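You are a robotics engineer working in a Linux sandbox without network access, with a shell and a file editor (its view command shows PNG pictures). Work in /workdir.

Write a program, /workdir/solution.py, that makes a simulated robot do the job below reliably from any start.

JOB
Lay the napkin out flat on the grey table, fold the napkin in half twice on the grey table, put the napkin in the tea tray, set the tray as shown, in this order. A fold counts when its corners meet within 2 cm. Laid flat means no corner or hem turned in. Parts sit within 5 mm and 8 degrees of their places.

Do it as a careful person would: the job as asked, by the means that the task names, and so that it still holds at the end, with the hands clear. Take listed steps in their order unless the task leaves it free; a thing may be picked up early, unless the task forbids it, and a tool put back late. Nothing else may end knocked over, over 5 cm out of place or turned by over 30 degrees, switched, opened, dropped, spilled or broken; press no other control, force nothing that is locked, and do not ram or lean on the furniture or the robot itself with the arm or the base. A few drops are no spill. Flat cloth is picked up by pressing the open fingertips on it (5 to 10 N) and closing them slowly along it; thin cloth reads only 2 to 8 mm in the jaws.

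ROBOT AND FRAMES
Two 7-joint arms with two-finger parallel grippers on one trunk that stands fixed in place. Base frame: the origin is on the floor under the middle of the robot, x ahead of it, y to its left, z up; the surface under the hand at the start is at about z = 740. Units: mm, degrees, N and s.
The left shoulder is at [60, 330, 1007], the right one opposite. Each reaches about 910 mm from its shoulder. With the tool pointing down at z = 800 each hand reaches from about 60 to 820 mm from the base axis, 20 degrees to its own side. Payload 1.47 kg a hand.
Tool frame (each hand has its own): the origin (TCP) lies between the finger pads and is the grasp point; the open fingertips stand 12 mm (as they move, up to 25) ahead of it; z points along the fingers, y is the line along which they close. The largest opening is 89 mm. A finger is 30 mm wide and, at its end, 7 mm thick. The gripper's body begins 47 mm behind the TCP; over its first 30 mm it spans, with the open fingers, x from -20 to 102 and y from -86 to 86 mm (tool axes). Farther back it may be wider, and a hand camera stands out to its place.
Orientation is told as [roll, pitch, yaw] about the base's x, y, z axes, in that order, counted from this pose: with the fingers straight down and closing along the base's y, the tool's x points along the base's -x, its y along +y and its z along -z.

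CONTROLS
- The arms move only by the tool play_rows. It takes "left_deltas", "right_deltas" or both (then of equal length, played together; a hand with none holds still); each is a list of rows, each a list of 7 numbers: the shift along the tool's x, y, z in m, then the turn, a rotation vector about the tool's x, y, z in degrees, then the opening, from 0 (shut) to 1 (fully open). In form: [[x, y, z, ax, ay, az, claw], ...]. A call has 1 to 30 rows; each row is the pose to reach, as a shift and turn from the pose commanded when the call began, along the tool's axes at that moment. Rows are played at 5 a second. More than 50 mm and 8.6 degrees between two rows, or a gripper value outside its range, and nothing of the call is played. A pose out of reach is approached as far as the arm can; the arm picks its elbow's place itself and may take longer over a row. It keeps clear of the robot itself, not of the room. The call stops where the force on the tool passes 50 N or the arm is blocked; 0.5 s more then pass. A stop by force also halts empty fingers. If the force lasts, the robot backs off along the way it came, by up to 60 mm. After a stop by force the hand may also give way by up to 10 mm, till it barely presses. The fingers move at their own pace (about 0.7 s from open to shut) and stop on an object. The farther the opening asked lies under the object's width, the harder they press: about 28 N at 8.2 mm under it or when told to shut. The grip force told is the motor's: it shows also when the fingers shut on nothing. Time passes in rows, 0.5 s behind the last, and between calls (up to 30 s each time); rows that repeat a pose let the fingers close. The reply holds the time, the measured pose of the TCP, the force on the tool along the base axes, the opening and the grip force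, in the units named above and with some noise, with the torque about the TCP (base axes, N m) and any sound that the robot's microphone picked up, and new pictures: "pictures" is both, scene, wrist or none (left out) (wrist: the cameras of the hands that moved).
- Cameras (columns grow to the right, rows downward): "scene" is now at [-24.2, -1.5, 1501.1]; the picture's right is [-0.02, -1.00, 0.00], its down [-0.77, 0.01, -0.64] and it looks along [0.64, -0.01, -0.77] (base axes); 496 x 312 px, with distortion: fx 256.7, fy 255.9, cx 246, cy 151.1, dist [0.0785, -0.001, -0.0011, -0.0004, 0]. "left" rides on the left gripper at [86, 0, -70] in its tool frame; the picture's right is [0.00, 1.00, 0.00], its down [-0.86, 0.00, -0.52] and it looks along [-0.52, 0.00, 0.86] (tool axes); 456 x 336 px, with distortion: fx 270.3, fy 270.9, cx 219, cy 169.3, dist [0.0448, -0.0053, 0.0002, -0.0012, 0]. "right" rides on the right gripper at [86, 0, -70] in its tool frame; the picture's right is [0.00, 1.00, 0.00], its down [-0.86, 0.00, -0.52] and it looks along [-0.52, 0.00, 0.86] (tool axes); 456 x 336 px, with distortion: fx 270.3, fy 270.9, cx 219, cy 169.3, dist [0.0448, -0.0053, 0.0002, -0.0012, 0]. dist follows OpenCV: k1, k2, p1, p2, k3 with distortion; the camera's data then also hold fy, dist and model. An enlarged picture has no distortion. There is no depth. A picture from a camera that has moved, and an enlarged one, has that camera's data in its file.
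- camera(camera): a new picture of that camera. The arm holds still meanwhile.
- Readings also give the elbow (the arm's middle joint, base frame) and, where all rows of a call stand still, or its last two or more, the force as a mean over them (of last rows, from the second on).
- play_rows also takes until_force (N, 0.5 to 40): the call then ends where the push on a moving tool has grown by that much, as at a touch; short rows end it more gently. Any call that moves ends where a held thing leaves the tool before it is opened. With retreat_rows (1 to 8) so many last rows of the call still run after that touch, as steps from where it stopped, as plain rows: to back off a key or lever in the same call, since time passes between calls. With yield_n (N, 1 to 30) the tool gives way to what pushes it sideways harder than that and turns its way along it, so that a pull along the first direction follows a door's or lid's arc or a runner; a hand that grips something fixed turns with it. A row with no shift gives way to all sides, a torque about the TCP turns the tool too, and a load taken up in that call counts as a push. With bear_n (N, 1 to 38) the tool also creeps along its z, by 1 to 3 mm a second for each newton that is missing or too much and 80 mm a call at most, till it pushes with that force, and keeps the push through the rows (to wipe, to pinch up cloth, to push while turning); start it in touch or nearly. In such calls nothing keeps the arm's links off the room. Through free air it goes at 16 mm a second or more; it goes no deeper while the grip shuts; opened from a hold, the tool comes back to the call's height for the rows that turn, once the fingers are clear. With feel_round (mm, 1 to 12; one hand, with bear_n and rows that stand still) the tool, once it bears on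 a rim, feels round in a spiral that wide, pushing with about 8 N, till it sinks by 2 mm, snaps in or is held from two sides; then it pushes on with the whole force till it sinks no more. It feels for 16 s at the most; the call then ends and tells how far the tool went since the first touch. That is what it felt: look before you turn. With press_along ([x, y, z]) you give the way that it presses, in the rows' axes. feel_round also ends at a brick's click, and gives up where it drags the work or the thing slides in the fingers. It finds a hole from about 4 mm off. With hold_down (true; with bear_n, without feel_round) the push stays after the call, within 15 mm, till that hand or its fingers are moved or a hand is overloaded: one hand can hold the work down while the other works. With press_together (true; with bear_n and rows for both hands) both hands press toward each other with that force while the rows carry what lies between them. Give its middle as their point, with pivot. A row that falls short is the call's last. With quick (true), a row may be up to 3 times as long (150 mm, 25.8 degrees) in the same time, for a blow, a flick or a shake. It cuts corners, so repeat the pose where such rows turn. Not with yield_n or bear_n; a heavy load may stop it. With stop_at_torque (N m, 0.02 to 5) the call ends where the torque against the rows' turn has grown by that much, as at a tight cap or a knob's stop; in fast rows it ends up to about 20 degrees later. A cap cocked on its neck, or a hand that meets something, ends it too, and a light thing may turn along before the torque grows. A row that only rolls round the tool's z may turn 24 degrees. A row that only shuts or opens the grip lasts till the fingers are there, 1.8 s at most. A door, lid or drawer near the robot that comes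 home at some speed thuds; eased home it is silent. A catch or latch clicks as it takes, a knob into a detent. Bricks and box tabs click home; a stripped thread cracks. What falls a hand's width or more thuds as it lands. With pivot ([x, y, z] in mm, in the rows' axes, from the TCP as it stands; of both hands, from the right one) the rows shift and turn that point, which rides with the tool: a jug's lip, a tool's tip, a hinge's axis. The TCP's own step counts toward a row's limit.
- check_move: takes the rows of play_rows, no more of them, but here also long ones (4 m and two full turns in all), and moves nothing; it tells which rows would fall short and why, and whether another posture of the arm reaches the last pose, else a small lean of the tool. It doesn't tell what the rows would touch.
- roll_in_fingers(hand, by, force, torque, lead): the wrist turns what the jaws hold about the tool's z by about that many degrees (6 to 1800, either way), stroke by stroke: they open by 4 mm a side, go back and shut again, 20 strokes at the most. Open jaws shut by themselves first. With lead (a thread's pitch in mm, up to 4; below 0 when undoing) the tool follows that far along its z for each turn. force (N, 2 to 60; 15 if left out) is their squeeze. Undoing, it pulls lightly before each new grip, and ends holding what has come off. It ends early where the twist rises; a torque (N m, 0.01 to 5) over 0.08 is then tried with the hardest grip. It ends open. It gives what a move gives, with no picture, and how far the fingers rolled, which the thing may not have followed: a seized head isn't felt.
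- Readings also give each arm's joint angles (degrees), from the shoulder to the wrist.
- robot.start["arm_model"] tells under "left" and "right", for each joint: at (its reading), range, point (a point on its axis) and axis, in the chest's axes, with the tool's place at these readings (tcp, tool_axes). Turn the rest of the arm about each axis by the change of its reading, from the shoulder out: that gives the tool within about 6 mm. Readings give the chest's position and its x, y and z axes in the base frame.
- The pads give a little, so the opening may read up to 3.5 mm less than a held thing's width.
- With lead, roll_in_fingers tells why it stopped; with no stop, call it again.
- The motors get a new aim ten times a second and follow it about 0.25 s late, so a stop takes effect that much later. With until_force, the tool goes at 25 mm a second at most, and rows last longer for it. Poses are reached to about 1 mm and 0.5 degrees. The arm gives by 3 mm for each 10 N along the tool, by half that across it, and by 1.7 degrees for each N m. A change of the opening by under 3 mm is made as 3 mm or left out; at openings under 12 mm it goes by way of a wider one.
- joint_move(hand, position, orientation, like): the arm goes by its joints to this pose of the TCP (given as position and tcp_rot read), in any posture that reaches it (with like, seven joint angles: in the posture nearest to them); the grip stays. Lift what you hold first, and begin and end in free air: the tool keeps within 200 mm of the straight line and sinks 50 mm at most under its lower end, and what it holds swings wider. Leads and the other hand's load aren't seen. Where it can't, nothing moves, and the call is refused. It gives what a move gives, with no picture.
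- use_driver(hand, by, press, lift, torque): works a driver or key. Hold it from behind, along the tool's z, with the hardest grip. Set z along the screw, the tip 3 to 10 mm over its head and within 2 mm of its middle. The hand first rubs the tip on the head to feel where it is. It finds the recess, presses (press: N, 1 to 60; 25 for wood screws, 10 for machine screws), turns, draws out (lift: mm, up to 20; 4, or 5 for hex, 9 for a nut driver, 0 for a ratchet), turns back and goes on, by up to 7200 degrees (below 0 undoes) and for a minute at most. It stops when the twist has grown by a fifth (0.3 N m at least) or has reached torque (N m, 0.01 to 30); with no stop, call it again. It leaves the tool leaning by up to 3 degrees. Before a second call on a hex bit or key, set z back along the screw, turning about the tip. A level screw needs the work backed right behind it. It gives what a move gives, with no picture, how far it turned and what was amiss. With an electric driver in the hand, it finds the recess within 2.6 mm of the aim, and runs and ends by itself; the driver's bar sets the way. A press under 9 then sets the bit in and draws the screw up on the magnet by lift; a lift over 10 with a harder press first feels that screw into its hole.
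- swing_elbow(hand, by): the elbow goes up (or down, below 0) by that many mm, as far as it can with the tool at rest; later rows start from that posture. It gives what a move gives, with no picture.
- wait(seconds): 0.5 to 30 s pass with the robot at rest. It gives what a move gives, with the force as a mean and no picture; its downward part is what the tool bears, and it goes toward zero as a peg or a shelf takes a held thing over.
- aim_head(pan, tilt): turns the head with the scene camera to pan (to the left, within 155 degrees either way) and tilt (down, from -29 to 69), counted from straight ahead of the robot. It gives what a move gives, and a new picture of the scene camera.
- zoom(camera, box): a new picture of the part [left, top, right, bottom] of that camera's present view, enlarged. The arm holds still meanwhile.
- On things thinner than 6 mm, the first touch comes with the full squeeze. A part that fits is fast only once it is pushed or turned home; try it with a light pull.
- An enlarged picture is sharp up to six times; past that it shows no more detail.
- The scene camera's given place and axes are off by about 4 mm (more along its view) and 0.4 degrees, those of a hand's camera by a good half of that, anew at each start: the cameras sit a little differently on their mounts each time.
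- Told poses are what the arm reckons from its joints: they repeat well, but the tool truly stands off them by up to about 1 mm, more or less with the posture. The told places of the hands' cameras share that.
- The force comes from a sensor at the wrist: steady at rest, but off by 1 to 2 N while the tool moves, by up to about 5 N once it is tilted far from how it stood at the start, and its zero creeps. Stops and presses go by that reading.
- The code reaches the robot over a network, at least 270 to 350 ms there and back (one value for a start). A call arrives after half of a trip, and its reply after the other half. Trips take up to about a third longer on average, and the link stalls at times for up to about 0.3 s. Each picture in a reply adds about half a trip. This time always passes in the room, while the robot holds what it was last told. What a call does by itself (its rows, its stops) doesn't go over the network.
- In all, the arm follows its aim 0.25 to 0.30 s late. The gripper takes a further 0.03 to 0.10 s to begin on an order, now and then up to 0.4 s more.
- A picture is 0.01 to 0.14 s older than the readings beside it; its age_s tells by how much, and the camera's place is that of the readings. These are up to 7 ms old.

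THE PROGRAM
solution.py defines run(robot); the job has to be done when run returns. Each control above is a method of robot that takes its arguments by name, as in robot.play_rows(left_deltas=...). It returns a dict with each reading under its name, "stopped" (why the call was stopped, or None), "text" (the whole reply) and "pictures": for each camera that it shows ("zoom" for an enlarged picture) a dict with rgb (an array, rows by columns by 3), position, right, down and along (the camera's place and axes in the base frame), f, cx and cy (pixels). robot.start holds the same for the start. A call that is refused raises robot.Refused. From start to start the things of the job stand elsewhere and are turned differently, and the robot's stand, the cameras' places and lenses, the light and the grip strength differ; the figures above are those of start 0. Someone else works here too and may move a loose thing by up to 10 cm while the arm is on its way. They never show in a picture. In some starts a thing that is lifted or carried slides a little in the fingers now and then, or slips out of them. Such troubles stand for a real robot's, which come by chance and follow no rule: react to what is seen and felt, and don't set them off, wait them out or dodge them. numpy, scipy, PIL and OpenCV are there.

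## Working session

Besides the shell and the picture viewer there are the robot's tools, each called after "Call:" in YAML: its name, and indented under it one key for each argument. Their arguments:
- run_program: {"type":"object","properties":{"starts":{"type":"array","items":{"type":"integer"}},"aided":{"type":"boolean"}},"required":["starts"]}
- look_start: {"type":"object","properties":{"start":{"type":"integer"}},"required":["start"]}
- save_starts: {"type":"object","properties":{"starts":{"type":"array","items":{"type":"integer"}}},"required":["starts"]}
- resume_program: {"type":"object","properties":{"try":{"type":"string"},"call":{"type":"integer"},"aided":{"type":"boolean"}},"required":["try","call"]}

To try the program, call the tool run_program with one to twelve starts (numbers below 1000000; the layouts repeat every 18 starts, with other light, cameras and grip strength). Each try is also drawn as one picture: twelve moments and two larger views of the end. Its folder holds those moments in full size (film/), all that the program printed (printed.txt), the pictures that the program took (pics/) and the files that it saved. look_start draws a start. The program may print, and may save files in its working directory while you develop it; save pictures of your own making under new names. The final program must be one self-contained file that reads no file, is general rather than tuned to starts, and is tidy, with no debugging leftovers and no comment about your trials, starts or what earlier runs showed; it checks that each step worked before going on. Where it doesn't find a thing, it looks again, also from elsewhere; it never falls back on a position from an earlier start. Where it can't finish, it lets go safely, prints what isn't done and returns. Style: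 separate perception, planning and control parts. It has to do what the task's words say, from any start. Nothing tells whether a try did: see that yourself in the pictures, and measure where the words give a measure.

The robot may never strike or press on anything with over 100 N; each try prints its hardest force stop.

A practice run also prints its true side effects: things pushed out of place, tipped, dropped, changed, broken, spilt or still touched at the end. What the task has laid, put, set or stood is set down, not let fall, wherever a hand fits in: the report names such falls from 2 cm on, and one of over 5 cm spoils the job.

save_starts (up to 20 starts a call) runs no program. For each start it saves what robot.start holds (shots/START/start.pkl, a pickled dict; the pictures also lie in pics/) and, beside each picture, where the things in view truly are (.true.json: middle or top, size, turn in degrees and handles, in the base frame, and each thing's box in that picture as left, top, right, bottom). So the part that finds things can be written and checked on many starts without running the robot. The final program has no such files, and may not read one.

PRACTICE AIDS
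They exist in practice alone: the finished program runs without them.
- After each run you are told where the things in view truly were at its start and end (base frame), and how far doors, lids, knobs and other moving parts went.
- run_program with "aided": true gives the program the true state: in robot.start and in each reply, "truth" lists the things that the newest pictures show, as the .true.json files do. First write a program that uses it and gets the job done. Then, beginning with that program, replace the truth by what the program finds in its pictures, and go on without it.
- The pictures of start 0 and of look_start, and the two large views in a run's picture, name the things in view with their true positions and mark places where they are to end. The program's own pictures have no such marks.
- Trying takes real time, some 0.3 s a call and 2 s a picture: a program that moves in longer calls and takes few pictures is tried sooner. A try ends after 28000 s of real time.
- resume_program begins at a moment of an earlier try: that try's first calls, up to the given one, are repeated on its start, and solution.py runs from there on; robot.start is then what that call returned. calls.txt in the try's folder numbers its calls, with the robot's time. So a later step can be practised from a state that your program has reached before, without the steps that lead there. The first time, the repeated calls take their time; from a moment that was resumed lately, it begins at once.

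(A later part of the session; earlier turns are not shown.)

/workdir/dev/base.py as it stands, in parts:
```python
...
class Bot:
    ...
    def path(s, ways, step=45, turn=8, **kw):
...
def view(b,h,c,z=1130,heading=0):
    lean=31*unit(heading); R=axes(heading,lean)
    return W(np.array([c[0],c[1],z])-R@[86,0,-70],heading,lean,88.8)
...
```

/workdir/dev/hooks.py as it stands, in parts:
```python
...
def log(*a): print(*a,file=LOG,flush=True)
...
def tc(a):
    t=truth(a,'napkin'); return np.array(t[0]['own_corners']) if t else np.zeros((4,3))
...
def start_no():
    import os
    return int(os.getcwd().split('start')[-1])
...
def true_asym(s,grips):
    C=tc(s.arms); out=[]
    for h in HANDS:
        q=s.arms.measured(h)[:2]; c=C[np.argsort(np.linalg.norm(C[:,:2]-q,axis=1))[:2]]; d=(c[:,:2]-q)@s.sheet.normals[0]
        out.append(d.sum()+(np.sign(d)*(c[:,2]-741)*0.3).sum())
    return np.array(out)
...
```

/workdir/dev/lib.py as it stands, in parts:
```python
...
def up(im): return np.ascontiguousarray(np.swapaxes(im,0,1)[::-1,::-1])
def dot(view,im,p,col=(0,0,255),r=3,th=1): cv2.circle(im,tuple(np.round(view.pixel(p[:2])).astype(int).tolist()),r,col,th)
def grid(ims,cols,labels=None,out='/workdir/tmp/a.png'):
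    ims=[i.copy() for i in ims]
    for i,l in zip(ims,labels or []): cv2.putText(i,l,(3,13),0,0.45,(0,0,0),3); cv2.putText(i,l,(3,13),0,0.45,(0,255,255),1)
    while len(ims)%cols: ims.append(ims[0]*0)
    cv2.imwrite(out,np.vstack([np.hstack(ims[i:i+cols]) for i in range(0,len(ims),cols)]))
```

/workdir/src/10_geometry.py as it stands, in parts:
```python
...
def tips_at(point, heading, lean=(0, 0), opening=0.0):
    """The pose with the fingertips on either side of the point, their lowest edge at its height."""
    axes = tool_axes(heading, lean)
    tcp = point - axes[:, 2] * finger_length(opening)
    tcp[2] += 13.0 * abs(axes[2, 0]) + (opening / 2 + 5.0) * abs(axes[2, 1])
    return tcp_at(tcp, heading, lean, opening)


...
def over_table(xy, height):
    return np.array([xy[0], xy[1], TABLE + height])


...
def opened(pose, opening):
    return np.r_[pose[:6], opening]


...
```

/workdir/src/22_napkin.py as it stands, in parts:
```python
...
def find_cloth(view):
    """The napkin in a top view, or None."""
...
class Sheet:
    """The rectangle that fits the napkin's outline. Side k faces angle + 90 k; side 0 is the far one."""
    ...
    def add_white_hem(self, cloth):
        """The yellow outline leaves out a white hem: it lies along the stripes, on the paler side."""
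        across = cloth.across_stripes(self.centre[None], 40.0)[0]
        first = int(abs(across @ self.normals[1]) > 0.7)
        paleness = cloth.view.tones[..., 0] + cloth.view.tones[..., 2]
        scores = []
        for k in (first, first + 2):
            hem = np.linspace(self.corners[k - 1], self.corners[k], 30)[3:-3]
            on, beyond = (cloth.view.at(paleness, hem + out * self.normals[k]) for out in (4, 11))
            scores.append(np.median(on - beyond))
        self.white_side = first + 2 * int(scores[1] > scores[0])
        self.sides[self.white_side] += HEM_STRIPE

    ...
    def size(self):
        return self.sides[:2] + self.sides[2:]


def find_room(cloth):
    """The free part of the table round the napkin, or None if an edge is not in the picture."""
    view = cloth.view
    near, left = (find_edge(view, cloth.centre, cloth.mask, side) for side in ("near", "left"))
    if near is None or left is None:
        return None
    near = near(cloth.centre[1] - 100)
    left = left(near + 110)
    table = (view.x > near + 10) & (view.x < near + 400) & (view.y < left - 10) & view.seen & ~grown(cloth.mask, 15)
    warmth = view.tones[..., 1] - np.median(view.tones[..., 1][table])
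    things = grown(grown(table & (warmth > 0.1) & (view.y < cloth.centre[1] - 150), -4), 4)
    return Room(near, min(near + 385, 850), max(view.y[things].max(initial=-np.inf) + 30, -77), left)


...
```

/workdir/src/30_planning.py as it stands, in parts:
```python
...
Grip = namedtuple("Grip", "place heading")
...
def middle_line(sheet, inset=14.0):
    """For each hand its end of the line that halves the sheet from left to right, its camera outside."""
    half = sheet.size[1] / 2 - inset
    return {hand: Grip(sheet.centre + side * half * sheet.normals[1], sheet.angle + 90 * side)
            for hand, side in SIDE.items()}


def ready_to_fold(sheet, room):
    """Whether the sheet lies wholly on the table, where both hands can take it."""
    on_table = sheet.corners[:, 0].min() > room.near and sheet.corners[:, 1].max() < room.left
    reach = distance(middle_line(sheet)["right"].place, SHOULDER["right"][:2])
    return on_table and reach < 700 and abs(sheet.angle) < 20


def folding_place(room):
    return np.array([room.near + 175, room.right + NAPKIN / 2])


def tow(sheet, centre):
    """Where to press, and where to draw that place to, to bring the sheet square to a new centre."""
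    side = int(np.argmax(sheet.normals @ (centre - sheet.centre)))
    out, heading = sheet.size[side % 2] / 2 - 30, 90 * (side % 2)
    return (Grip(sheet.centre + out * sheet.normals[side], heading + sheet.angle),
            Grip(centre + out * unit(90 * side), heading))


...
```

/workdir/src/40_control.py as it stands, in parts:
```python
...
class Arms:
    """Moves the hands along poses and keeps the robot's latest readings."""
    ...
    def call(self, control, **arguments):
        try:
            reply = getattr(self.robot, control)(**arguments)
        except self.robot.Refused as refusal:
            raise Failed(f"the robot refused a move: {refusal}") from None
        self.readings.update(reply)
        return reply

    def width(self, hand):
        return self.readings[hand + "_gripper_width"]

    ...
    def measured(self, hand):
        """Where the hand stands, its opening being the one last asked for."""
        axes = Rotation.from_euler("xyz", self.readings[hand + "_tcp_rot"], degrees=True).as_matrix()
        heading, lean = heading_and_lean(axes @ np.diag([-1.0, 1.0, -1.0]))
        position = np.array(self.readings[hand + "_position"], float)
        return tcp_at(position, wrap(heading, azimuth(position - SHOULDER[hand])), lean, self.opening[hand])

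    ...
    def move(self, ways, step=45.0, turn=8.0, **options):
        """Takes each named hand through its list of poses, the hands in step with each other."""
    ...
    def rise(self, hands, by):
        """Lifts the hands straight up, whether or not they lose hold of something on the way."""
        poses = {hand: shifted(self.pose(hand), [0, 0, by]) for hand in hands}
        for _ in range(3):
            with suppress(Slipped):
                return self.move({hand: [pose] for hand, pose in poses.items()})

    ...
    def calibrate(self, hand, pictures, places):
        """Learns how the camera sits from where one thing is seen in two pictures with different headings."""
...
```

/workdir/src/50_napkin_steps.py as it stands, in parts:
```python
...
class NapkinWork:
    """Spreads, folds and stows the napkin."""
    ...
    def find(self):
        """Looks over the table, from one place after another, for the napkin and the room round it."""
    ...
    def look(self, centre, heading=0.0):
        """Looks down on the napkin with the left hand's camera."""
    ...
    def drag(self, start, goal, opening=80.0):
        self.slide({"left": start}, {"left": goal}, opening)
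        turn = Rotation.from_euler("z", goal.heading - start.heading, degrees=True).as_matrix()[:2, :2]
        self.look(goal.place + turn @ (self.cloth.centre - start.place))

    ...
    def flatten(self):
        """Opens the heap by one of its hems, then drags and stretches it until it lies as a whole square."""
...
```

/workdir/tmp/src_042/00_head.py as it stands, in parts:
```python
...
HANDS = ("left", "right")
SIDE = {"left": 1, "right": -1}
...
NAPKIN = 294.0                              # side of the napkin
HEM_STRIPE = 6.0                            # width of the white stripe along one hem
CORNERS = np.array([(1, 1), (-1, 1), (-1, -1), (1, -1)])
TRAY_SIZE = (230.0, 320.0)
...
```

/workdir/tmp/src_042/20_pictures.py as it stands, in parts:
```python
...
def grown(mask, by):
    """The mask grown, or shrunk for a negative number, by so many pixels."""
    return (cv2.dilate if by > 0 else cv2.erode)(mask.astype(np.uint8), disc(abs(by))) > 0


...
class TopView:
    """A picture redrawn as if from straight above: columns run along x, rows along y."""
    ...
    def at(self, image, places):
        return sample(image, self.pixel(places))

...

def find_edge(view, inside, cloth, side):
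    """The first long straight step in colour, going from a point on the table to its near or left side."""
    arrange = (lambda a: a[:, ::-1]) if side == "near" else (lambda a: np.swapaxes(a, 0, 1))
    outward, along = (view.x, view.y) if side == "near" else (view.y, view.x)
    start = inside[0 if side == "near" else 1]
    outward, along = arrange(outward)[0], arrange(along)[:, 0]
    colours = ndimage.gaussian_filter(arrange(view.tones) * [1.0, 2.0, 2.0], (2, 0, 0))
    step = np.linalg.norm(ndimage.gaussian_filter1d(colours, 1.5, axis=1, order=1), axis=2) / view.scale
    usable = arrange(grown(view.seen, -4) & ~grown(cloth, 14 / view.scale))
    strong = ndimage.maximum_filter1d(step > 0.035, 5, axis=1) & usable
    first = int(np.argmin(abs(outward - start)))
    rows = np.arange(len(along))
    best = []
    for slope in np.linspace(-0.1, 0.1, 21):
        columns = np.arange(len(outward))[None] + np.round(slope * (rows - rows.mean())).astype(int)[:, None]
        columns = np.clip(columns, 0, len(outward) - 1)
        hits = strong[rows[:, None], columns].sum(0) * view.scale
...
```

```bash
cd /workdir && cat dev/hooks.py dev/e_full.py dev/e1.py dev/mk.sh dev/logs.sh dev/at.py dev/zooms.py dev/lib.py dev/trials.py; grep -n "lower_finger_at" -A10 tmp/src_042/10_geometry.py; grep -n "lower_finger_at" -B3 -A10 tmp/src_042/50_napkin_steps.py
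```

```text
# ---- development hooks ----
import pickle,time
np.set_printoptions(precision=1,suppress=True,linewidth=200)
LOG=open('log.txt','a')
def log(*a): print(*a,file=LOG,flush=True)
_call=Arms.call
def call(s,c,**k):
    s.n=getattr(s,'n',0)+1
    r=_call(s,c,**k)
    if r.get('stopped') and 'as much as was asked' not in r['stopped']: log('STOPPED',s.n,r['stopped'])
    for l in r['text'].split('\n'):
        if 'reach' in l or 'sound' in l or 'heard' in l: log('NOTE',s.n,l[:170])
    return r
Arms.call=call
def truth(a,name): return [t for t in a.readings.get('truth',[]) if t['name']==name]
def tc(a):
    t=truth(a,'napkin'); return np.array(t[0]['own_corners']) if t else np.zeros((4,3))
def rel(a,tag):
    t=truth(a,'napkin')
    log(tag,'n',getattr(a,'n',0),'t',a.readings['time'],*([(tc(a)-[0,0,740]).astype(int).tolist(),t[0]['lies_open'],t[0]['top_z']] if t else []),'w',a.width('left'),a.width('right'))
def show(a,h,tag=''):
    st=a.readings; log(tag,h,'n',getattr(a,'n',0),a.measured(h),'F',st[h+'_ft_force'],'w',a.width(h),'j',np.round(st[h+'_joint angles']).astype(int).tolist())
_look=NapkinWork.look
def look(s,*a,**k):
    _look(s,*a,**k); rel(s.arms,'look'); S=s.sheet; c=s.cloth
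    log('sheet',S.centre,S.size,round(S.angle,1),round(S.worst_gap,1),round(max(S.bluntness),1),c.whole,S.white_side)
    pickle.dump(dict(pic=c.view.picture,truth=s.arms.readings.get('truth')),open(f'look_{s.arms.n:03d}.pkl','wb'))
NapkinWork.look=look
def after(cls,name):
    f=getattr(cls,name)
    def g(s,*a,**k):
        r=f(s,*a,**k); rel(s.arms,name+(' '+str(r) if isinstance(r,(bool,np.bool_)) else '')); return r
    setattr(cls,name,g)
def true_lane(a):
    ys=[t['centre'][1]+(175 if t['name'] in('cup board',) else 168 if t['name']=='tea tray' else 30) for t in a.readings['truth'] if 'centre' in t and t['name'] not in('napkin','tea tray leaflet')]
    return max(max(ys)+28+147,70)
def guarded(f):
    def run(robot):
        import traceback
        try: f(robot)
        except Exception: log(traceback.format_exc()[-600:]); print('EXC')
    return run
def start_no():
    import os
    return int(os.getcwd().split('start')[-1])
def gaps(a,tag=''):
    C=tc(a); D=np.linalg.norm(C[:,None]-C[None],axis=2)
    if D.max()<100: log('GAPS'+tag,round(D.max(),1),(C-C[C[:,2].argmin()]).astype(int).tolist()); return
    D[np.eye(4)>0]=999; o=np.argsort(-C[:,1]); lo=[i for i in (0,3)]
    log('GAPS'+tag,D.min(1)[[o[0],o[-1]]],[(C[i]-C[D[i].argmin()]).astype(int).tolist() for i in lo])
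def true_room(a):
    T=truth(a,'grey table')[0]['top']; near=T[0]-339.5
    return Room(near,min(near+385,850),true_lane(a)-147,T[1]+600)
def parts(a):
    T=a.readings.get('truth',[]); tr=[t for t in T if t['name']=='tea tray' and 'centre' in t]
    return [(t['name'].split()[-1][0],[int(v) for v in t['centre']],t['tilt']) for t in T if t['name'] in('red saucer','green tea beaker','copper tea caddy')]
def traced(cls,name,fmt=lambda r:''):
    f=getattr(cls,name)
    def g(s,*a,**k):
        r=f(s,*a,**k); log(name,'n',s.arms.n,'t',s.arms.readings['time'],*[x.name for x in a if isinstance(x,Kind)],fmt(r),'w',s.arms.width('right')); return r
    setattr(cls,name,g)
traced(TrayWork,'locate',lambda r:f'{r[0].centre} {r[0].tilt:.0f}')
traced(TrayWork,'pick',lambda r:round(r,1)); traced(TrayWork,'carry',str); traced(TrayWork,'stand_up'); traced(TrayWork,'set_part'); traced(TrayWork,'survey',str)
_pic=Arms.picture
def pic(s,c):
    p=_pic(s,c); pickle.dump(dict(pic=p,truth=s.readings.get('truth')),open(f'pic_{s.n:03d}.pkl','wb')); return p
Arms.picture=pic
for m in ('scoop','lift_pack','hand_over','lay_in'): after(NapkinWork,m)
_ov=overlength
OV=[]
def overlength(p,place,sheet,inward):
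    r=_ov(p,place,sheet,inward); OV.append(r); return r
_un=NapkinWork.overlengths
def true_asym(s,grips):
    C=tc(s.arms); out=[]
    for h in HANDS:
        q=s.arms.measured(h)[:2]; c=C[np.argsort(np.linalg.norm(C[:,:2]-q,axis=1))[:2]]; d=(c[:,:2]-q)@s.sheet.normals[0]
        out.append(d.sum()+(np.sign(d)*(c[:,2]-741)*0.3).sum())
    return np.array(out)
def un(s,grips):
    OV.clear(); r=_un(s,grips); T=true_asym(s,grips)
    log('ASYM',s.arms.n,'true',T.round(),'seen',[o if o is None else round(o) for o in OV],'w',s.arms.width('left'),s.arms.width('right')); return r
NapkinWork.overlengths=un
def zoom(a,centre,half=130):
    p=a.scene; c=project(p,np.array(centre,float)); d=np.linalg.norm(np.array(centre)-p['position']); r=half*p['f']/d
    a.call('zoom',camera='scene',box=[int(max(c[0]-1.4*r,0)),int(max(c[1]-r,0)),int(min(c[0]+1.4*r,495)),int(min(c[1]+r,311))])
    log('zoom',a.n,(tc(a)-[0,0,740]).astype(int).tolist())
def look_tray(a,tray):
    a.go('right',camera_at(over_table(tray.bed-[30,0],300),0)); p=a.picture('right'); rel(a,'stowed'); gaps(a,'3'); log('off',np.array(truth(a,'napkin')[0]['centre'][:2])-tray.bed)
    pickle.dump(dict(pic=p,truth=a.readings.get('truth')),open(f'look_{a.n:03d}.pkl','wb'))
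def set_tray(a,w):
    w.calibrate(); log('cal',a.camera_error['right'])
    for kind,k in SETTING:
        for i in range(3):
            try: w.set_part(kind,k); break
            except Failed as e:
                log('FAIL',a.n,e); a.go('right',opened(a.pose('right'),80)); a.rise(['right'],90)
    w.find_tray()
    tr=[t for t in a.readings['truth'] if t['name']=='tea tray' and 'centre' in t][0]; T=Tray(np.array(tr['centre'][:2]),tr['yaw']+90)
    log('END',[(n,round(min(distance(c[:2],T.ring(k)) for k in (-1,0,1)),1),c[2],t) for n,c,t in parts(a)]); gaps(a,'4')
@guarded
def run(robot):
    a=Arms(robot); w=NapkinWork(a); w.find(); log('room',np.round(w.room),np.round(true_room(a)))
    w.flatten(); C=tc(a); log('FLAT',np.round(np.linalg.norm(C-np.roll(C,-1,0),axis=1)),C[:,2]-740)
    w.calibrate(); log('cal',a.camera_error['left'],w.sheet.centre-tc(a).mean(0)[:2])
    try: w.fold_once()
    finally: gaps(a,'1')
    try: w.fold_again()
    finally: gaps(a,'2')
    log('left edge',w.room.left-true_room(a).left)
    a.park('left'); t=TrayWork(a,w.room); tray=t.find_tray(); a.park('right')
    a.scene=a.call('camera',camera='scene')['pictures']['scene']
    w.lift_pack(); w.hand_over(); zoom(a,a.pose('right')[:3]-[0,0,80]); w.lay_in(tray); a.park('left')
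    look_tray(a,tray)
    set_tray(a,t)
import json
def still(a,openings,turn=None,**k):
    rows={h+'_deltas':[[0,0,0,*(turn[h] if turn else (0,0,0)),float(o)/FULL_OPEN] for o in openings] for h in HANDS}
    a.opening={h:openings[-1] for h in HANDS}; return a.call('play_rows',**rows,**k)
def tq(a,h): return axes_of(a.measured(h)).T@np.array(a.readings[h+'_torque'])
def trial(a,w,V,off):
    S=w.sheet; O=32 if V=='F' else 50; N={'E':6,'G':18}.get(V,10)
    grips={h:Grip(g.place+off*S.normals[0],g.heading+(15 if V=='D' else 0)) for h,g in middle_line(S,18 if V=='D' else 14).items()}
    def tips(hand, height, opening): return opened(tips_at(over_table(grips[hand].place, height), grips[hand].heading, opening=O), opening)
    C0=tc(a); a.move({h:[tips(h,130,O),tips(h,12,O)] for h in HANDS}); T0={h:tq(a,h) for h in HANDS}; t0=a.readings['time']; T1=T2=T0
    P0={h:a.measured(h)[:2] for h in HANDS}
    if V=='A':
        with suppress(Slipped): a.move({h: [tips(h, 5, o) for o in [O]*7+list(np.linspace(O,0,13))+[0,0]] for h in grips}, bear_n=10)
    else:
        a.move({h:[tips(h,5,O)]*8 for h in HANDS},bear_n=N); T1=T2={h:tq(a,h) for h in HANDS}; P0={h:a.measured(h)[:2] for h in HANDS}
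        if V=='C':
            for o0,o1 in ((50,34),(34,18),(18,0)): still(a,np.linspace(o0,o1,5),bear_n=N)
        else:
            still(a,[O]*3,{h:(float(1.7*(T1[h]-T0[h])[0]),0,0) for h in HANDS},bear_n=N); T2={h:tq(a,h) for h in HANDS}
            still(a,list(np.linspace(O,0,13 if O>40 else 9))+[0,0],bear_n=N)
    W={h:a.width(h) for h in HANDS}; t1=a.readings['time']; a.call('camera',camera='left'); C1=tc(a)
    a.rise(HANDS,30); a.call('camera',camera='left'); C2=tc(a)
    for h in HANDS:
        i=np.argsort(-SIDE[h]*C0[:,:2]@S.normals[1])[:2]; i=i[np.argsort(C0[i,:2]@S.normals[0])]
        d=lambda C:[round(float(v),1) for v in ((C-C0)[i,:2]@S.normals[0])*[1,-1]]
        log('TRIAL',json.dumps(dict(V=V,h=h,off=off,d1=d(C1),d2=d(C2),w=W[h],w2=a.width(h),g=a.readings[h+'_grip_force'],T1=round(float((T1[h]-T0[h])[0]),2),T2=round(float((T2[h]-T0[h])[0]),2),u=[round(float(v),1) for v in (P0[h]-C0[i,:2])@S.normals[0]],dt=round(t1-t0,1))))
    a.move({h:[tips(h,12,0)] for h in HANDS})
    with suppress(Slipped): a.move({h: [tips(h, 5, o) for o in [0]*7+list(np.linspace(0,70,6))] for h in grips}, bear_n=8)
    a.rise(HANDS,90)
_open=is_open
@guarded
def run(robot):
    global is_open
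    a=Arms(robot); w=NapkinWork(a); w.find()
    is_open=lambda s,k: s.worst_gap<20 and s.size.min()>274
    w.flatten()
    for k,off in enumerate((0,-70,70,-35,35,-100,100)):
        try:
            if not ready_to_fold(w.sheet,w.room): w.drag(*tow(w.sheet,folding_place(w.room)))
            trial(a,w,'ABCDEFG'[(k+start_no())%7],off); w.look(w.sheet.centre)
        except Failed as e: log('FAIL',e); a.rise(HANDS,90); w.look(w.sheet.centre)
#!/bin/bash
cd /workdir; cat src/*.py dev/hooks.py dev/e1.py > solution.py; python3 -m py_compile solution.py; date
#!/bin/bash
# logs.sh RUN pattern [width]
cd /workdir; for d in $(ls -d runs/$1* | sort -t t -k3 -n); do echo "== ${d##*start}"; grep -E "$2" $d/log.txt | cut -c1-${3:-150} | sed 's/, /,/g'; done
exec(open('/workdir/dev/lib.py').read())
import re
# at.py cols scale RUN:START:TAG[:back] ...   the look before a log tag
ims=[];L=[]
for a in sys.argv[3:]:
    r,s,tag,*b=a.split(':'); d=f'/workdir/runs/{r}_start{s}'; t=open(d+'/log.txt').read(); t=t[:t.index('\n'+tag)] if tag!='END' else t
    fs=sorted(glob.glob(d+'/look_*.pkl')); n=int(re.findall(r'look n (\d+)',t)[-1]) if tag!='END' else int(fs[-1][-7:-4]); f=fs[fs.index(d+f'/look_{n:03d}.pkl')-int(b[0] if b else 0)]
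    D=pickle.load(open(f,'rb')); p=D['pic']; T=[t for t in D['truth'] or [] if t['name']=='napkin']; sc=float(sys.argv[2])
    c=T[0]['centre'] if T else find_cloth(TopView(p,p['position'],380,fingers=True)).centre
    v=TopView(p,c,190,sc); im=up(v.rgb[:,:,::-1].copy())
    for k,q in enumerate(T[0]['own_corners'] if T else []):
        u=(len(im)-1-v.pixel(q[:2])[::-1]).round().astype(int).tolist(); cv2.circle(im,u,3,(0,0,255),1); cv2.putText(im,f'{k}:{int(q[2]-740)}',(u[0]+5,u[1]),0,0.35,(255,0,0),1)
    ims.append(im); L.append(f'{s} {tag} {f[-7:-4]}')
grid(ims,int(sys.argv[1]),L)
exec(open('/workdir/dev/lib.py').read())
# zooms.py DIR cols width [pattern] [last n]
fs=sorted(glob.glob(f'/workdir/runs/{sys.argv[1]}*/pics/*{sys.argv[4] if len(sys.argv)>4 else "zoom"}*.png'))
if len(sys.argv)>5: fs=eval('fs'+sys.argv[5])
W=int(sys.argv[3]); grid([cv2.resize(cv2.imread(f),(W,int(W*0.72)),interpolation=cv2.INTER_AREA) for f in fs],int(sys.argv[2]),[f.split('start')[-1].replace('/pics/',':')[:-4] for f in fs])
import glob,pickle,sys,os
exec(''.join(open(f).read() for f in sorted(glob.glob('/workdir/src/*.py'))))
np.set_printoptions(precision=1,suppress=True,linewidth=200)
def up(im): return np.ascontiguousarray(np.swapaxes(im,0,1)[::-1,::-1])
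def dot(view,im,p,col=(0,0,255),r=3,th=1): cv2.circle(im,tuple(np.round(view.pixel(p[:2])).astype(int).tolist()),r,col,th)
def grid(ims,cols,labels=None,out='/workdir/tmp/a.png'):
    ims=[i.copy() for i in ims]
    for i,l in zip(ims,labels or []): cv2.putText(i,l,(3,13),0,0.45,(0,0,0),3); cv2.putText(i,l,(3,13),0,0.45,(0,255,255),1)
    while len(ims)%cols: ims.append(ims[0]*0)
    cv2.imwrite(out,np.vstack([np.hstack(ims[i:i+cols]) for i in range(0,len(ims),cols)]))
import json,glob,sys,numpy as np
R=[dict(json.loads(l[6:]),s=d.split('start')[-1]) for d in sorted(glob.glob(f'/workdir/runs/{sys.argv[1]}*')) for l in open(d+'/log.txt') if l.startswith('TRIAL')]
for V in sorted({r['V'] for r in R}):
    Q=[r for r in R if r['V']==V]; a=np.array([r['d2'][0]-r['d2'][1] for r in Q])
    print(V,len(Q),'bad',(abs(a)>8).sum(),'dt',np.median([r['dt'] for r in Q]),' '.join(f"{r['d1'][0]-r['d1'][1]:.0f}/{x:.0f}{'*' if r['w']>5 else ''}{'!' if r['w2']<0.7 else ''}" for r,x in zip(Q,a)))
67:def lower_finger_at(point, heading, lean, opening):
68-    """The pose of a leaning tool with the inner edge of its lower fingertip at the point."""
69-    axes = tool_axes(heading, lean)
70-    upward = axes[:, 1] * np.sign(axes[2, 1])
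71-    return tcp_at(point + upward * opening / 2 - axes[:, 2] * finger_length(opening), heading, lean, opening)
72-
73-
74-def camera_at(point, heading):
75-    """The pose in which the hand's camera is at the point and looks straight down."""
76-    lean = CAMERA_SLANT * unit(heading)
77-    return tcp_at(point - tool_axes(heading, lean) @ HAND_CAMERA, heading, lean, FULL_OPEN)
```

```bash
cd /workdir && python3 dev/trials.py 046; grep -h TRIAL runs/046*/log.txt | grep '"off": 0,' | cut -c7-170; ls runs | tail -15; nproc
```

```text
A 24 bad 15 dt 10.649999999999999 4/1* -6/-17 4/-13 3/-0 16/32 8/8 12/10 19/19* 11/8* 14/10 -4/-6 -10/-18 -5/1 10/11* 8/18 18/18 -4/-17 -9/-15 23/18 24/26 2/4 12/-2 7/-1* 17/28
B 24 bad 22 dt 13.100000000000001 23/37* 16/5* -13/-28 -15/-19 25/31* 8/14 -20/-24* -23/-24* 32/29 5/12 -20/-21 7/3 32/29 15/24 -17/-24 10/8 14/15 12/13 -9/-22 -27/-34 -24/-14 3/10* -12/-25 -12/-14
C 24 bad 18 dt 13.95 -14/-21 15/16 12/8* 18/17 -6/-14 -20/-23* 19/24 4/5 -17/-33 -3/-4 21/17* 6/4 -10/-16 -9/-14 19/17* 17/9 15/4* 9/8 -13/-13 0/-26 28/21 20/19 23/16 11/12*
D 24 bad 18 dt 13.850000000000001 19/16 11/14 2/-6 12/3 21/15 21/18 12/8 6/8 9/10* 14/12* -22/-24 -24/-28 9/8 -2/-8* -21/-24 -14/-13* 16/12 23/21 29/30 18/22* -17/-9 -18/-20 -34/-32 -1/-7
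E 24 bad 18 dt 13.2 -16/-18* -18/-21 13/11 20/19 5/-3 -30/-38* -20/-38 -8/-11 -5/-18 6/10 24/25* 8/4 11/12 7/7 6/13 4/6 -15/-18* -26/-31 -17/-31 -19/-25* 28/36 4/6 10/9* 19/6*
F 24 bad 14 dt 12.85 9/1 0/0 -18/-21 3/8! 19/-5! 17/-7! 16/-1! 14/22 24/21 15/-17! -8/1! -5/-9 -13/-24 -17/-25 9/5 7/11 7/-1 -0/2 18/17 14/16 22/19 8/23 7/29! -13/-6
G 24 bad 10 dt 12.7 15/-0* 10/1* 7/-4 9/4* -10/-20* -8/-14* 6/-12* 3/1* -26/-25 2/-10 24/28 26/22 19/3 23/22 3/-2* -18/-33* 18/16* 8/-1 8/4 14/7 13/5 -3/-6* 13/7 11/7
{"V": "F", "h": "left", "off": 0, "d1": [18.3, 9.1], "d2": [18.9, 18.1], "w": 2.4, "w2": 2.4, "g": 6.0, "T1": 0.2, "T2": 0.08, "u": [146.5, -142.1], "dt": 16.9}
{"V": "F", "h": "right", "off": 0, "d1": [16.0, 15.6], "d2": [22.8, 22.3], "w": 2.0, "w2": 2.0, "g": 9.8, "T1": -0.24, "T2": -0.1, "u": [148.6, -147.9], "dt": 16.9}
{"V": "G", "h": "left", "off": 0, "d1": [27.0, 19.6], "d2": [17.1, 21.0], "w": 2.0, "w2": 2.0, "g": 24.7, "T1": 0.26, "T2": 0.16, "u": [145.3, -144.1], "dt": 9.6}
{"V": "G", "h": "right", "off": 0, "d1": [23.1, 13.9], "d2": [23.5, 19.2], "w": 11.6, "w2": 11.6, "g": 24.6, "T1": -0.26, "T2": -0.27, "u": [142.7, -150.4], "dt": 9
{"V": "A", "h": "left", "off": 0, "d1": [27.6, 11.4], "d2": [35.2, 3.4], "w": 2.4, "w2": 2.4, "g": 6.0, "T1": 0.0, "T2": 0.0, "u": [145.2, -140.0], "dt": 10.6}
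{"V": "A", "h": "right", "off": 0, "d1": [22.3, 14.1], "d2": [25.4, 17.6], "w": 2.4, "w2": 2.4, "g": 8.4, "T1": 0.0, "T2": 0.0, "u": [149.2, -147.0], "dt": 10.6}
{"V": "C", "h": "left", "off": 0, "d1": [25.0, 6.0], "d2": [32.0, 8.0], "w": 2.0, "w2": 2.0, "g": 28.3, "T1": 0.2, "T2": 0.2, "u": [141.4, -144.7], "dt": 20.6}
{"V": "C", "h": "right", "off": 0, "d1": [18.0, 14.0], "d2": [24.0, 19.0], "w": 3.2, "w2": 2.0, "g": 28.0, "T1": -0.12, "T2": -0.12, "u": [151.4, -142.6], "dt": 20.
{"V": "A", "h": "left", "off": 0, "d1": [23.0, 12.0], "d2": [31.0, 23.0], "w": 7.2, "w2": 2.3, "g": 3.6, "T1": 0.0, "T2": 0.0, "u": [142.4, -146.6], "dt": 10.6}
{"V": "A", "h": "right", "off": 0, "d1": [23.0, 9.0], "d2": [24.0, 14.0], "w": 2.0, "w2": 2.0, "g": 28.2, "T1": 0.0, "T2": 0.0, "u": [153.4, -139.6], "dt": 10.6}
{"V": "B", "h": "left", "off": 0, "d1": [17.0, 37.0], "d2": [15.0, 36.1], "w": 1.8, "w2": 1.8, "g": 27.9, "T1": 0.16, "T2": 0.19, "u": [148.0, -142.0], "dt": 10.2}
{"V": "B", "h": "right", "off": 0, "d1": [25.0, 18.0], "d2": [23.0, 20.0], "w": 2.1, "w2": 2.1, "g": 28.3, "T1": -0.12, "T2": -0.12, "u": [146.6, -144.5], "dt": 10.
{"V": "D", "h": "left", "off": 0, "d1": [25.8, 17.1], "d2": [28.8, 20.3], "w": 2.0, "w2": 2.0, "g": 27.6, "T1": 0.19, "T2": 0.01, "u": [145.5, -146.2], "dt": 13.9}
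{"V": "D", "h": "right", "off": 0, "d1": [16.4, 18.3], "d2": [17.5, 25.5], "w": 8.4, "w2": 6.4, "g": 22.1, "T1": -0.21, "T2": -0.11, "u": [153.1, -136.5], "dt": 13.
{"V": "E", "h": "left", "off": 0, "d1": [23.9, 17.8], "d2": [35.9, 22.9], "w": 2.8, "w2": 2.5, "g": 3.1, "T1": 0.0, "T2": 0.02, "u": [142.8, -145.2], "dt": 13.2}
{"V": "E", "h": "right", "off": 0, "d1": [19.8, 16.3], "d2": [26.3, 20.8], "w": 2.0, "w2": 2.0, "g": 28.0, "T1": -0.06, "T2": -0.06, "u": [141.4, -146.1], "dt": 13.
{"V": "F", "h": "left", "off": 0, "d1": [15.7, 8.7], "d2": [18.0, 18.8], "w": 2.0, "w2": 2.0, "g": 28.2, "T1": 0.21, "T2": 0.07, "u": [142.6, -142.6], "dt": 13.4}
{"V": "F", "h": "right", "off": 0, "d1": [15.1, 15.6], "d2": [21.3, 19.8], "w": 2.0, "w2": 2.0, "g": 27.6, "T1": -0.06, "T2": -0.07, "u": [140.0, -148.1], "dt": 13.
{"V": "C", "h": "left", "off": 0, "d1": [26.0, 39.0], "d2": [33.9, 47.0], "w": 2.1, "w2": 2.1, "g": 28.0, "T1": 0.11, "T2": 0.11, "u": [141.7, -146.3], "dt": 10.5}
{"V": "C", "h": "right", "off": 0, "d1": [22.0, 22.0], "d2": [9.0, 35.0], "w": 2.1, "w2": 2.1, "g": 27.7, "T1": -0.16, "T2": -0.16, "u": [150.0, -142.0], "dt": 10.5
{"V": "E", "h": "left", "off": 0, "d1": [26.6, -1.4], "d2": [36.1, 0.2], "w": 2.0, "w2": 2.0, "g": 27.4, "T1": 0.08, "T2": 0.09, "u": [145.2, -139.8], "dt": 13.2}
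{"V": "E", "h": "right", "off": 0, "d1": [19.1, 15.0], "d2": [24.8, 18.5], "w": 2.5, "w2": 2.5, "g": 3.2, "T1": -0.15, "T2": -0.03, "u": [149.1, -143.8], "dt": 13.2
{"V": "G", "h": "left", "off": 0, "d1": [28.4, 15.1], "d2": [23.6, 16.7], "w": 2.5, "w2": 2.5, "g": 6.3, "T1": 0.33, "T2": 0.27, "u": [148.0, -140.4], "dt": 13.2}
{"V": "G", "h": "right", "off": 0, "d1": [28.7, 17.8], "d2": [30.3, 23.3], "w": 2.0, "w2": 2.0, "g": 27.7, "T1": -0.18, "T2": -0.2, "u": [159.2, -132.4], "dt": 13.2
043_start125
044_start120
045_start120
046_start110
046_start111
046_start112
046_start114
046_start119
046_start120
046_start122
046_start123
046_start124
046_start128
046_start130
046_start132
2
```

```bash
cd /workdir && python3 - <<'E'
import re
p='src/00_head.py'; s=open(p).read()
s=s.replace('''HEM_STRIPE = 6.0                            # width of the white stripe along one hem
''','''STRIPE = 6.0                                # width of its white stripes, one of which lies along a hem
STRIPE_PITCH = NAPKIN / 10
''')
open(p,'w').write(s)
p='src/22_napkin.py'; s=open(p).read()
s=s.replace('HEM_STRIPE','STRIPE')
s=s.replace('''def find_room(cloth):''','''def stripe_edge(cloth, sheet, place, inward):
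    """The point of a side hem, near the place, that lies a whole number of stripes from the white hem."""
    if sheet.white_side % 2:
        return place
    runs, lanes = np.arange(-20.0, 20.1, 0.5), np.multiply.outer(np.arange(0.0, 24.0, 2.0), inward)
    ahead = -sheet.normals[sheet.white_side]
    yellow = cloth.view.at(cloth.yellow, place + lanes[:, None] + np.multiply.outer(runs + STRIPE / 2, ahead)).mean(0)
    yellow = ndimage.gaussian_filter1d(yellow, STRIPE, mode="nearest") + (abs(runs) > STRIPE_PITCH / 2)
    return place + runs[yellow.argmin()] * ahead


def find_room(cloth):''')
open(p,'w').write(s)
E
cat > tmp/t.py <<'E'
exec(open('/workdir/dev/lib.py').read())
import re
ims=[];L=[]
for d in sorted(glob.glob('runs/046*')):
    t=open(d+'/log.txt').read()
    if 'TRIAL' not in t: continue
    t=t[:t.index('\nTRIAL')]; n=int(re.findall(r'look n (\d+)',t)[-1])
    D=pickle.load(open(d+f'/look_{n:03d}.pkl','rb')); p=D['pic']
    c=find_cloth(TopView(p,p['position'],380,fingers=True)); S=Sheet(c); G=middle_line(S)
    v=TopView(p,S.centre,170,1.0); im=v.rgb[:,:,::-1].copy(); o=[]
    for h,g in G.items():
        q=stripe_edge(c,S,g.place,-SIDE[h]*S.normals[1]); dot(v,im,q); dot(v,im,g.place,(255,0,0),1); o.append((q-g.place)@S.normals[0])
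    print(d,S.size,S.white_side,o)
    ims.append(up(im)); L.append(d[-3:])
grid(ims[:8],4,L)
E
python3 tmp/t.py
```

```text
runs/046_start110 [288.7 294.6] 2 [np.float64(-0.5000000000000043), np.float64(0.5000000000000043)]
runs/046_start111 [287.8 291.7] 2 [np.float64(0.4999999999999812), np.float64(3.0000000000000075)]
runs/046_start112 [287.9 286.9] 2 [np.float64(2.499999999999966), np.float64(-4.500000000000013)]
runs/046_start114 [281.7 289.2] 2 [np.float64(4.500000000000009), np.float64(-4.500000000000009)]
runs/046_start119 [287.5 295.6] 2 [np.float64(4.499999999999944), np.float64(-4.499999999999944)]
runs/046_start120 [286.5 292.6] 2 [np.float64(-2.5000000000000435), np.float64(0.4999999999999632)]
runs/046_start122 [281.1 285.8] 2 [np.float64(5.499999999999974), np.float64(-6.000000000000023)]
runs/046_start123 [282.7 286.8] 2 [np.float64(3.499999999999997), np.float64(-1.999999999999999)]
runs/046_start124 [288.9 292.1] 2 [np.float64(0.5000000000000225), np.float64(-2.4999999999999973)]
runs/046_start128 [286.  294.5] 2 [np.float64(4.999999999999988), np.float64(-4.000000000000024)]
runs/046_start130 [290.1 288.9] 2 [np.float64(3.000000000000036), np.float64(-4.999999999999997)]
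runs/046_start132 [287.  287.5] 2 [np.float64(5.000000000000025), np.float64(-5.000000000000025)]
```

View /workdir/tmp/a.png

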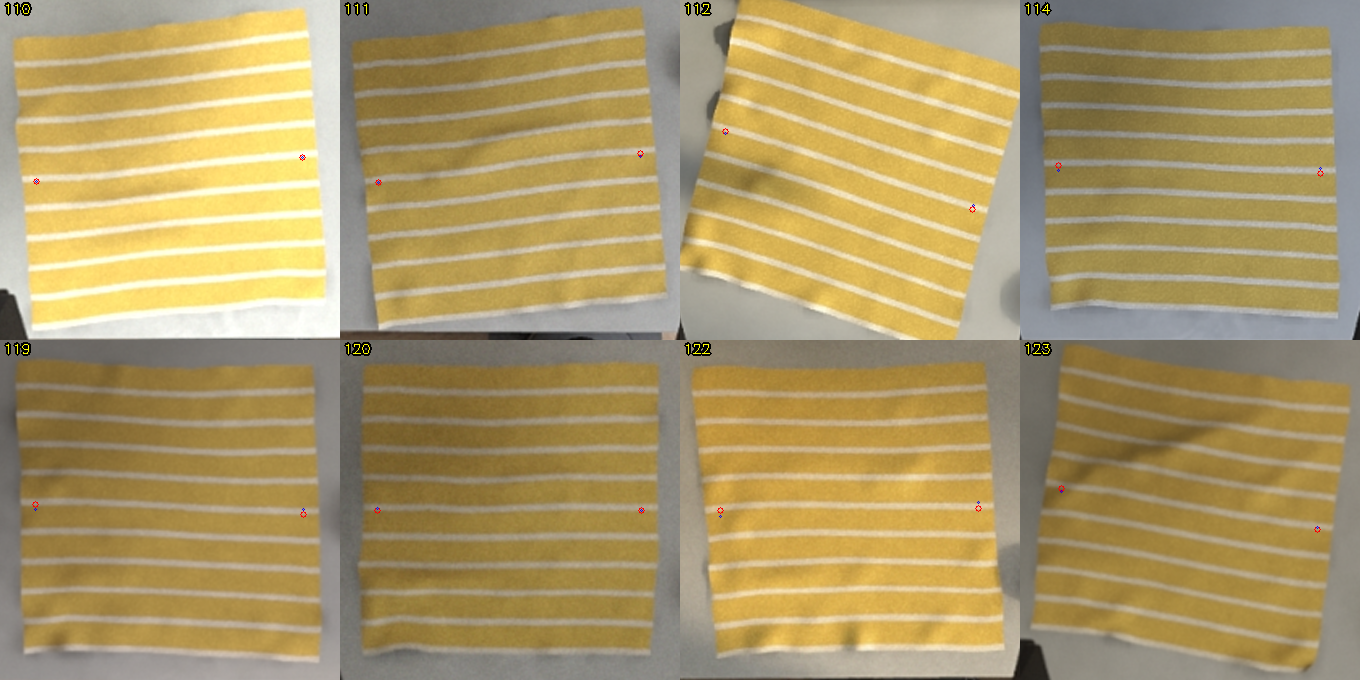

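```bash
cd /workdir && cat > dev/e1.py <<'E'
import json
def trial(a,w,V,off):
    S=w.sheet; O=int(V)
    grips={h:Grip(stripe_edge(w.cloth,S,g.place+off*S.normals[0],-SIDE[h]*S.normals[1]),g.heading) for h,g in middle_line(S).items()}
    def tips(hand, height, opening): return opened(tips_at(over_table(grips[hand].place, height), grips[hand].heading, opening=O), opening)
    C0=tc(a); a.move({h:[tips(h,130,O),tips(h,12,O)] for h in HANDS}); t0=a.readings['time']
    P0={h:a.measured(h)[:2] for h in HANDS}
    with suppress(Slipped): a.move({h: [tips(h, 5, o) for o in [O]*7+list(np.linspace(O,0,9))+[0]*3] for h in grips}, bear_n=10)
    W={h:a.width(h) for h in HANDS}; t1=a.readings['time']; a.call('camera',camera='left'); C1=tc(a)
    a.rise(HANDS,30); a.call('camera',camera='left'); C2=tc(a); a.call('camera',camera='right')
    for h in HANDS:
        i=np.argsort(-SIDE[h]*C0[:,:2]@S.normals[1])[:2]; i=i[np.argsort(C0[i,:2]@S.normals[0])]
        d=lambda C:[round(float(v),1) for v in ((C-C0)[i,:2]@S.normals[0])*[1,-1]]
        log('TRIAL',json.dumps(dict(V=V,h=h,off=off,d1=d(C1),d2=d(C2),w=W[h],w2=a.width(h),g=a.readings[h+'_grip_force'],A=round(float(true_asym(w,grips)[HANDS.index(h)]),1),u=[round(float(v),1) for v in (P0[h]-C0[i,:2])@S.normals[0]],dt=round(t1-t0,1))))
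    a.move({h:[tips(h,12,0)] for h in HANDS})
    with suppress(Slipped): a.move({h: [tips(h, 5, o) for o in [0]*7+list(np.linspace(0,O+25,8))] for h in grips}, bear_n=8)
    a.rise(HANDS,90)
_open=is_open
@guarded
def run(robot):
    global is_open
    a=Arms(robot); w=NapkinWork(a); w.find()
    is_open=lambda s,k: s.worst_gap<20 and s.size.min()>278
    w.flatten(); w.calibrate()
    for k,off in enumerate((0,0.01,-58.8,58.8,0.02)):
        try:
            if not ready_to_fold(w.sheet,w.room): w.drag(*tow(w.sheet,folding_place(w.room)))
            trial(a,w,['24','32','40'][(k//2+k//3+start_no())%3],off); w.look(w.sheet.centre)
        except Failed as e: log('FAIL',e); a.rise(HANDS,90); w.look(w.sheet.centre)
E
python3 - <<'E'
p='/workdir/src/20_pictures.py'; s=open(p).read()
s=s.replace('''def find_edge(view, inside, cloth, side):
    """The first long straight step in colour, going from a point on the table to its near or left side."""''','''def find_edge(view, inside, hidden, side):
    """The first long straight step in colour, going from a point on the table to its near or left side."""''')
s=s.replace('~grown(cloth, 14 / view.scale))','~grown(hidden, 14 / view.scale))')
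open(p,'w').write(s)
p='/workdir/src/22_napkin.py'; s=open(p).read()
s=s.replace('''    near, left = (find_edge(view, cloth.centre, cloth.mask, side) for side in ("near", "left"))
    if near is None or left is None:
        return None
''','''    left = find_edge(view, cloth.centre, cloth.mask, "left")
    near = left and find_edge(view, cloth.centre, cloth.mask | (view.y > left(view.x)), "near")
    if near is None:
        return None
''')
open(p,'w').write(s)
E
cat > tmp/t.py <<'E'
exec(open('/workdir/dev/lib.py').read())
for f in sorted(glob.glob('runs/04[36]*/pic_00*.pkl')):
    if f!=sorted(glob.glob(os.path.dirname(f)+'/pic_*.pkl'))[0]: continue
    D=pickle.load(open(f,'rb')); p=D['pic']; c=find_cloth(TopView(p,p['position'],420,fingers=True)); R=find_room(c)
    T=[t for t in D['truth'] if t['name']=='grey table'][0]['top']
    print(f[5:17],R and (round(R.near-T[0]+339.5),round(R.left-T[1]-600)),end='; ')
E
python3 tmp/t.py; bash dev/mk.sh
```

```text
043_start108 (-2, 3); 043_start109 (0, -3); 043_start111 (-3, -2); 043_start113 (-1, 1); 043_start115 (-6, 1); 043_start116 (1, 1); 043_start117 (1, 1); 043_start118 (4, -2); 043_start120 (0, 1); 043_start121 (1, 0); 043_start122 (4, 1); 043_start125 (1, -3); 046_start110 (-1, 4); 046_start111 (-2, -2); 046_start112 (0, -2); 046_start114 (1, -1); 046_start119 (0, 0); 046_start120 (0, 1); 046_start122 (4, 1); 046_start123 (1, -1); 046_start124 (-5, -1); 046_start128 (-1, 4); 046_start130 (-2, -2); 046_start132 (6, -2); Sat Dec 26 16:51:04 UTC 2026
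```

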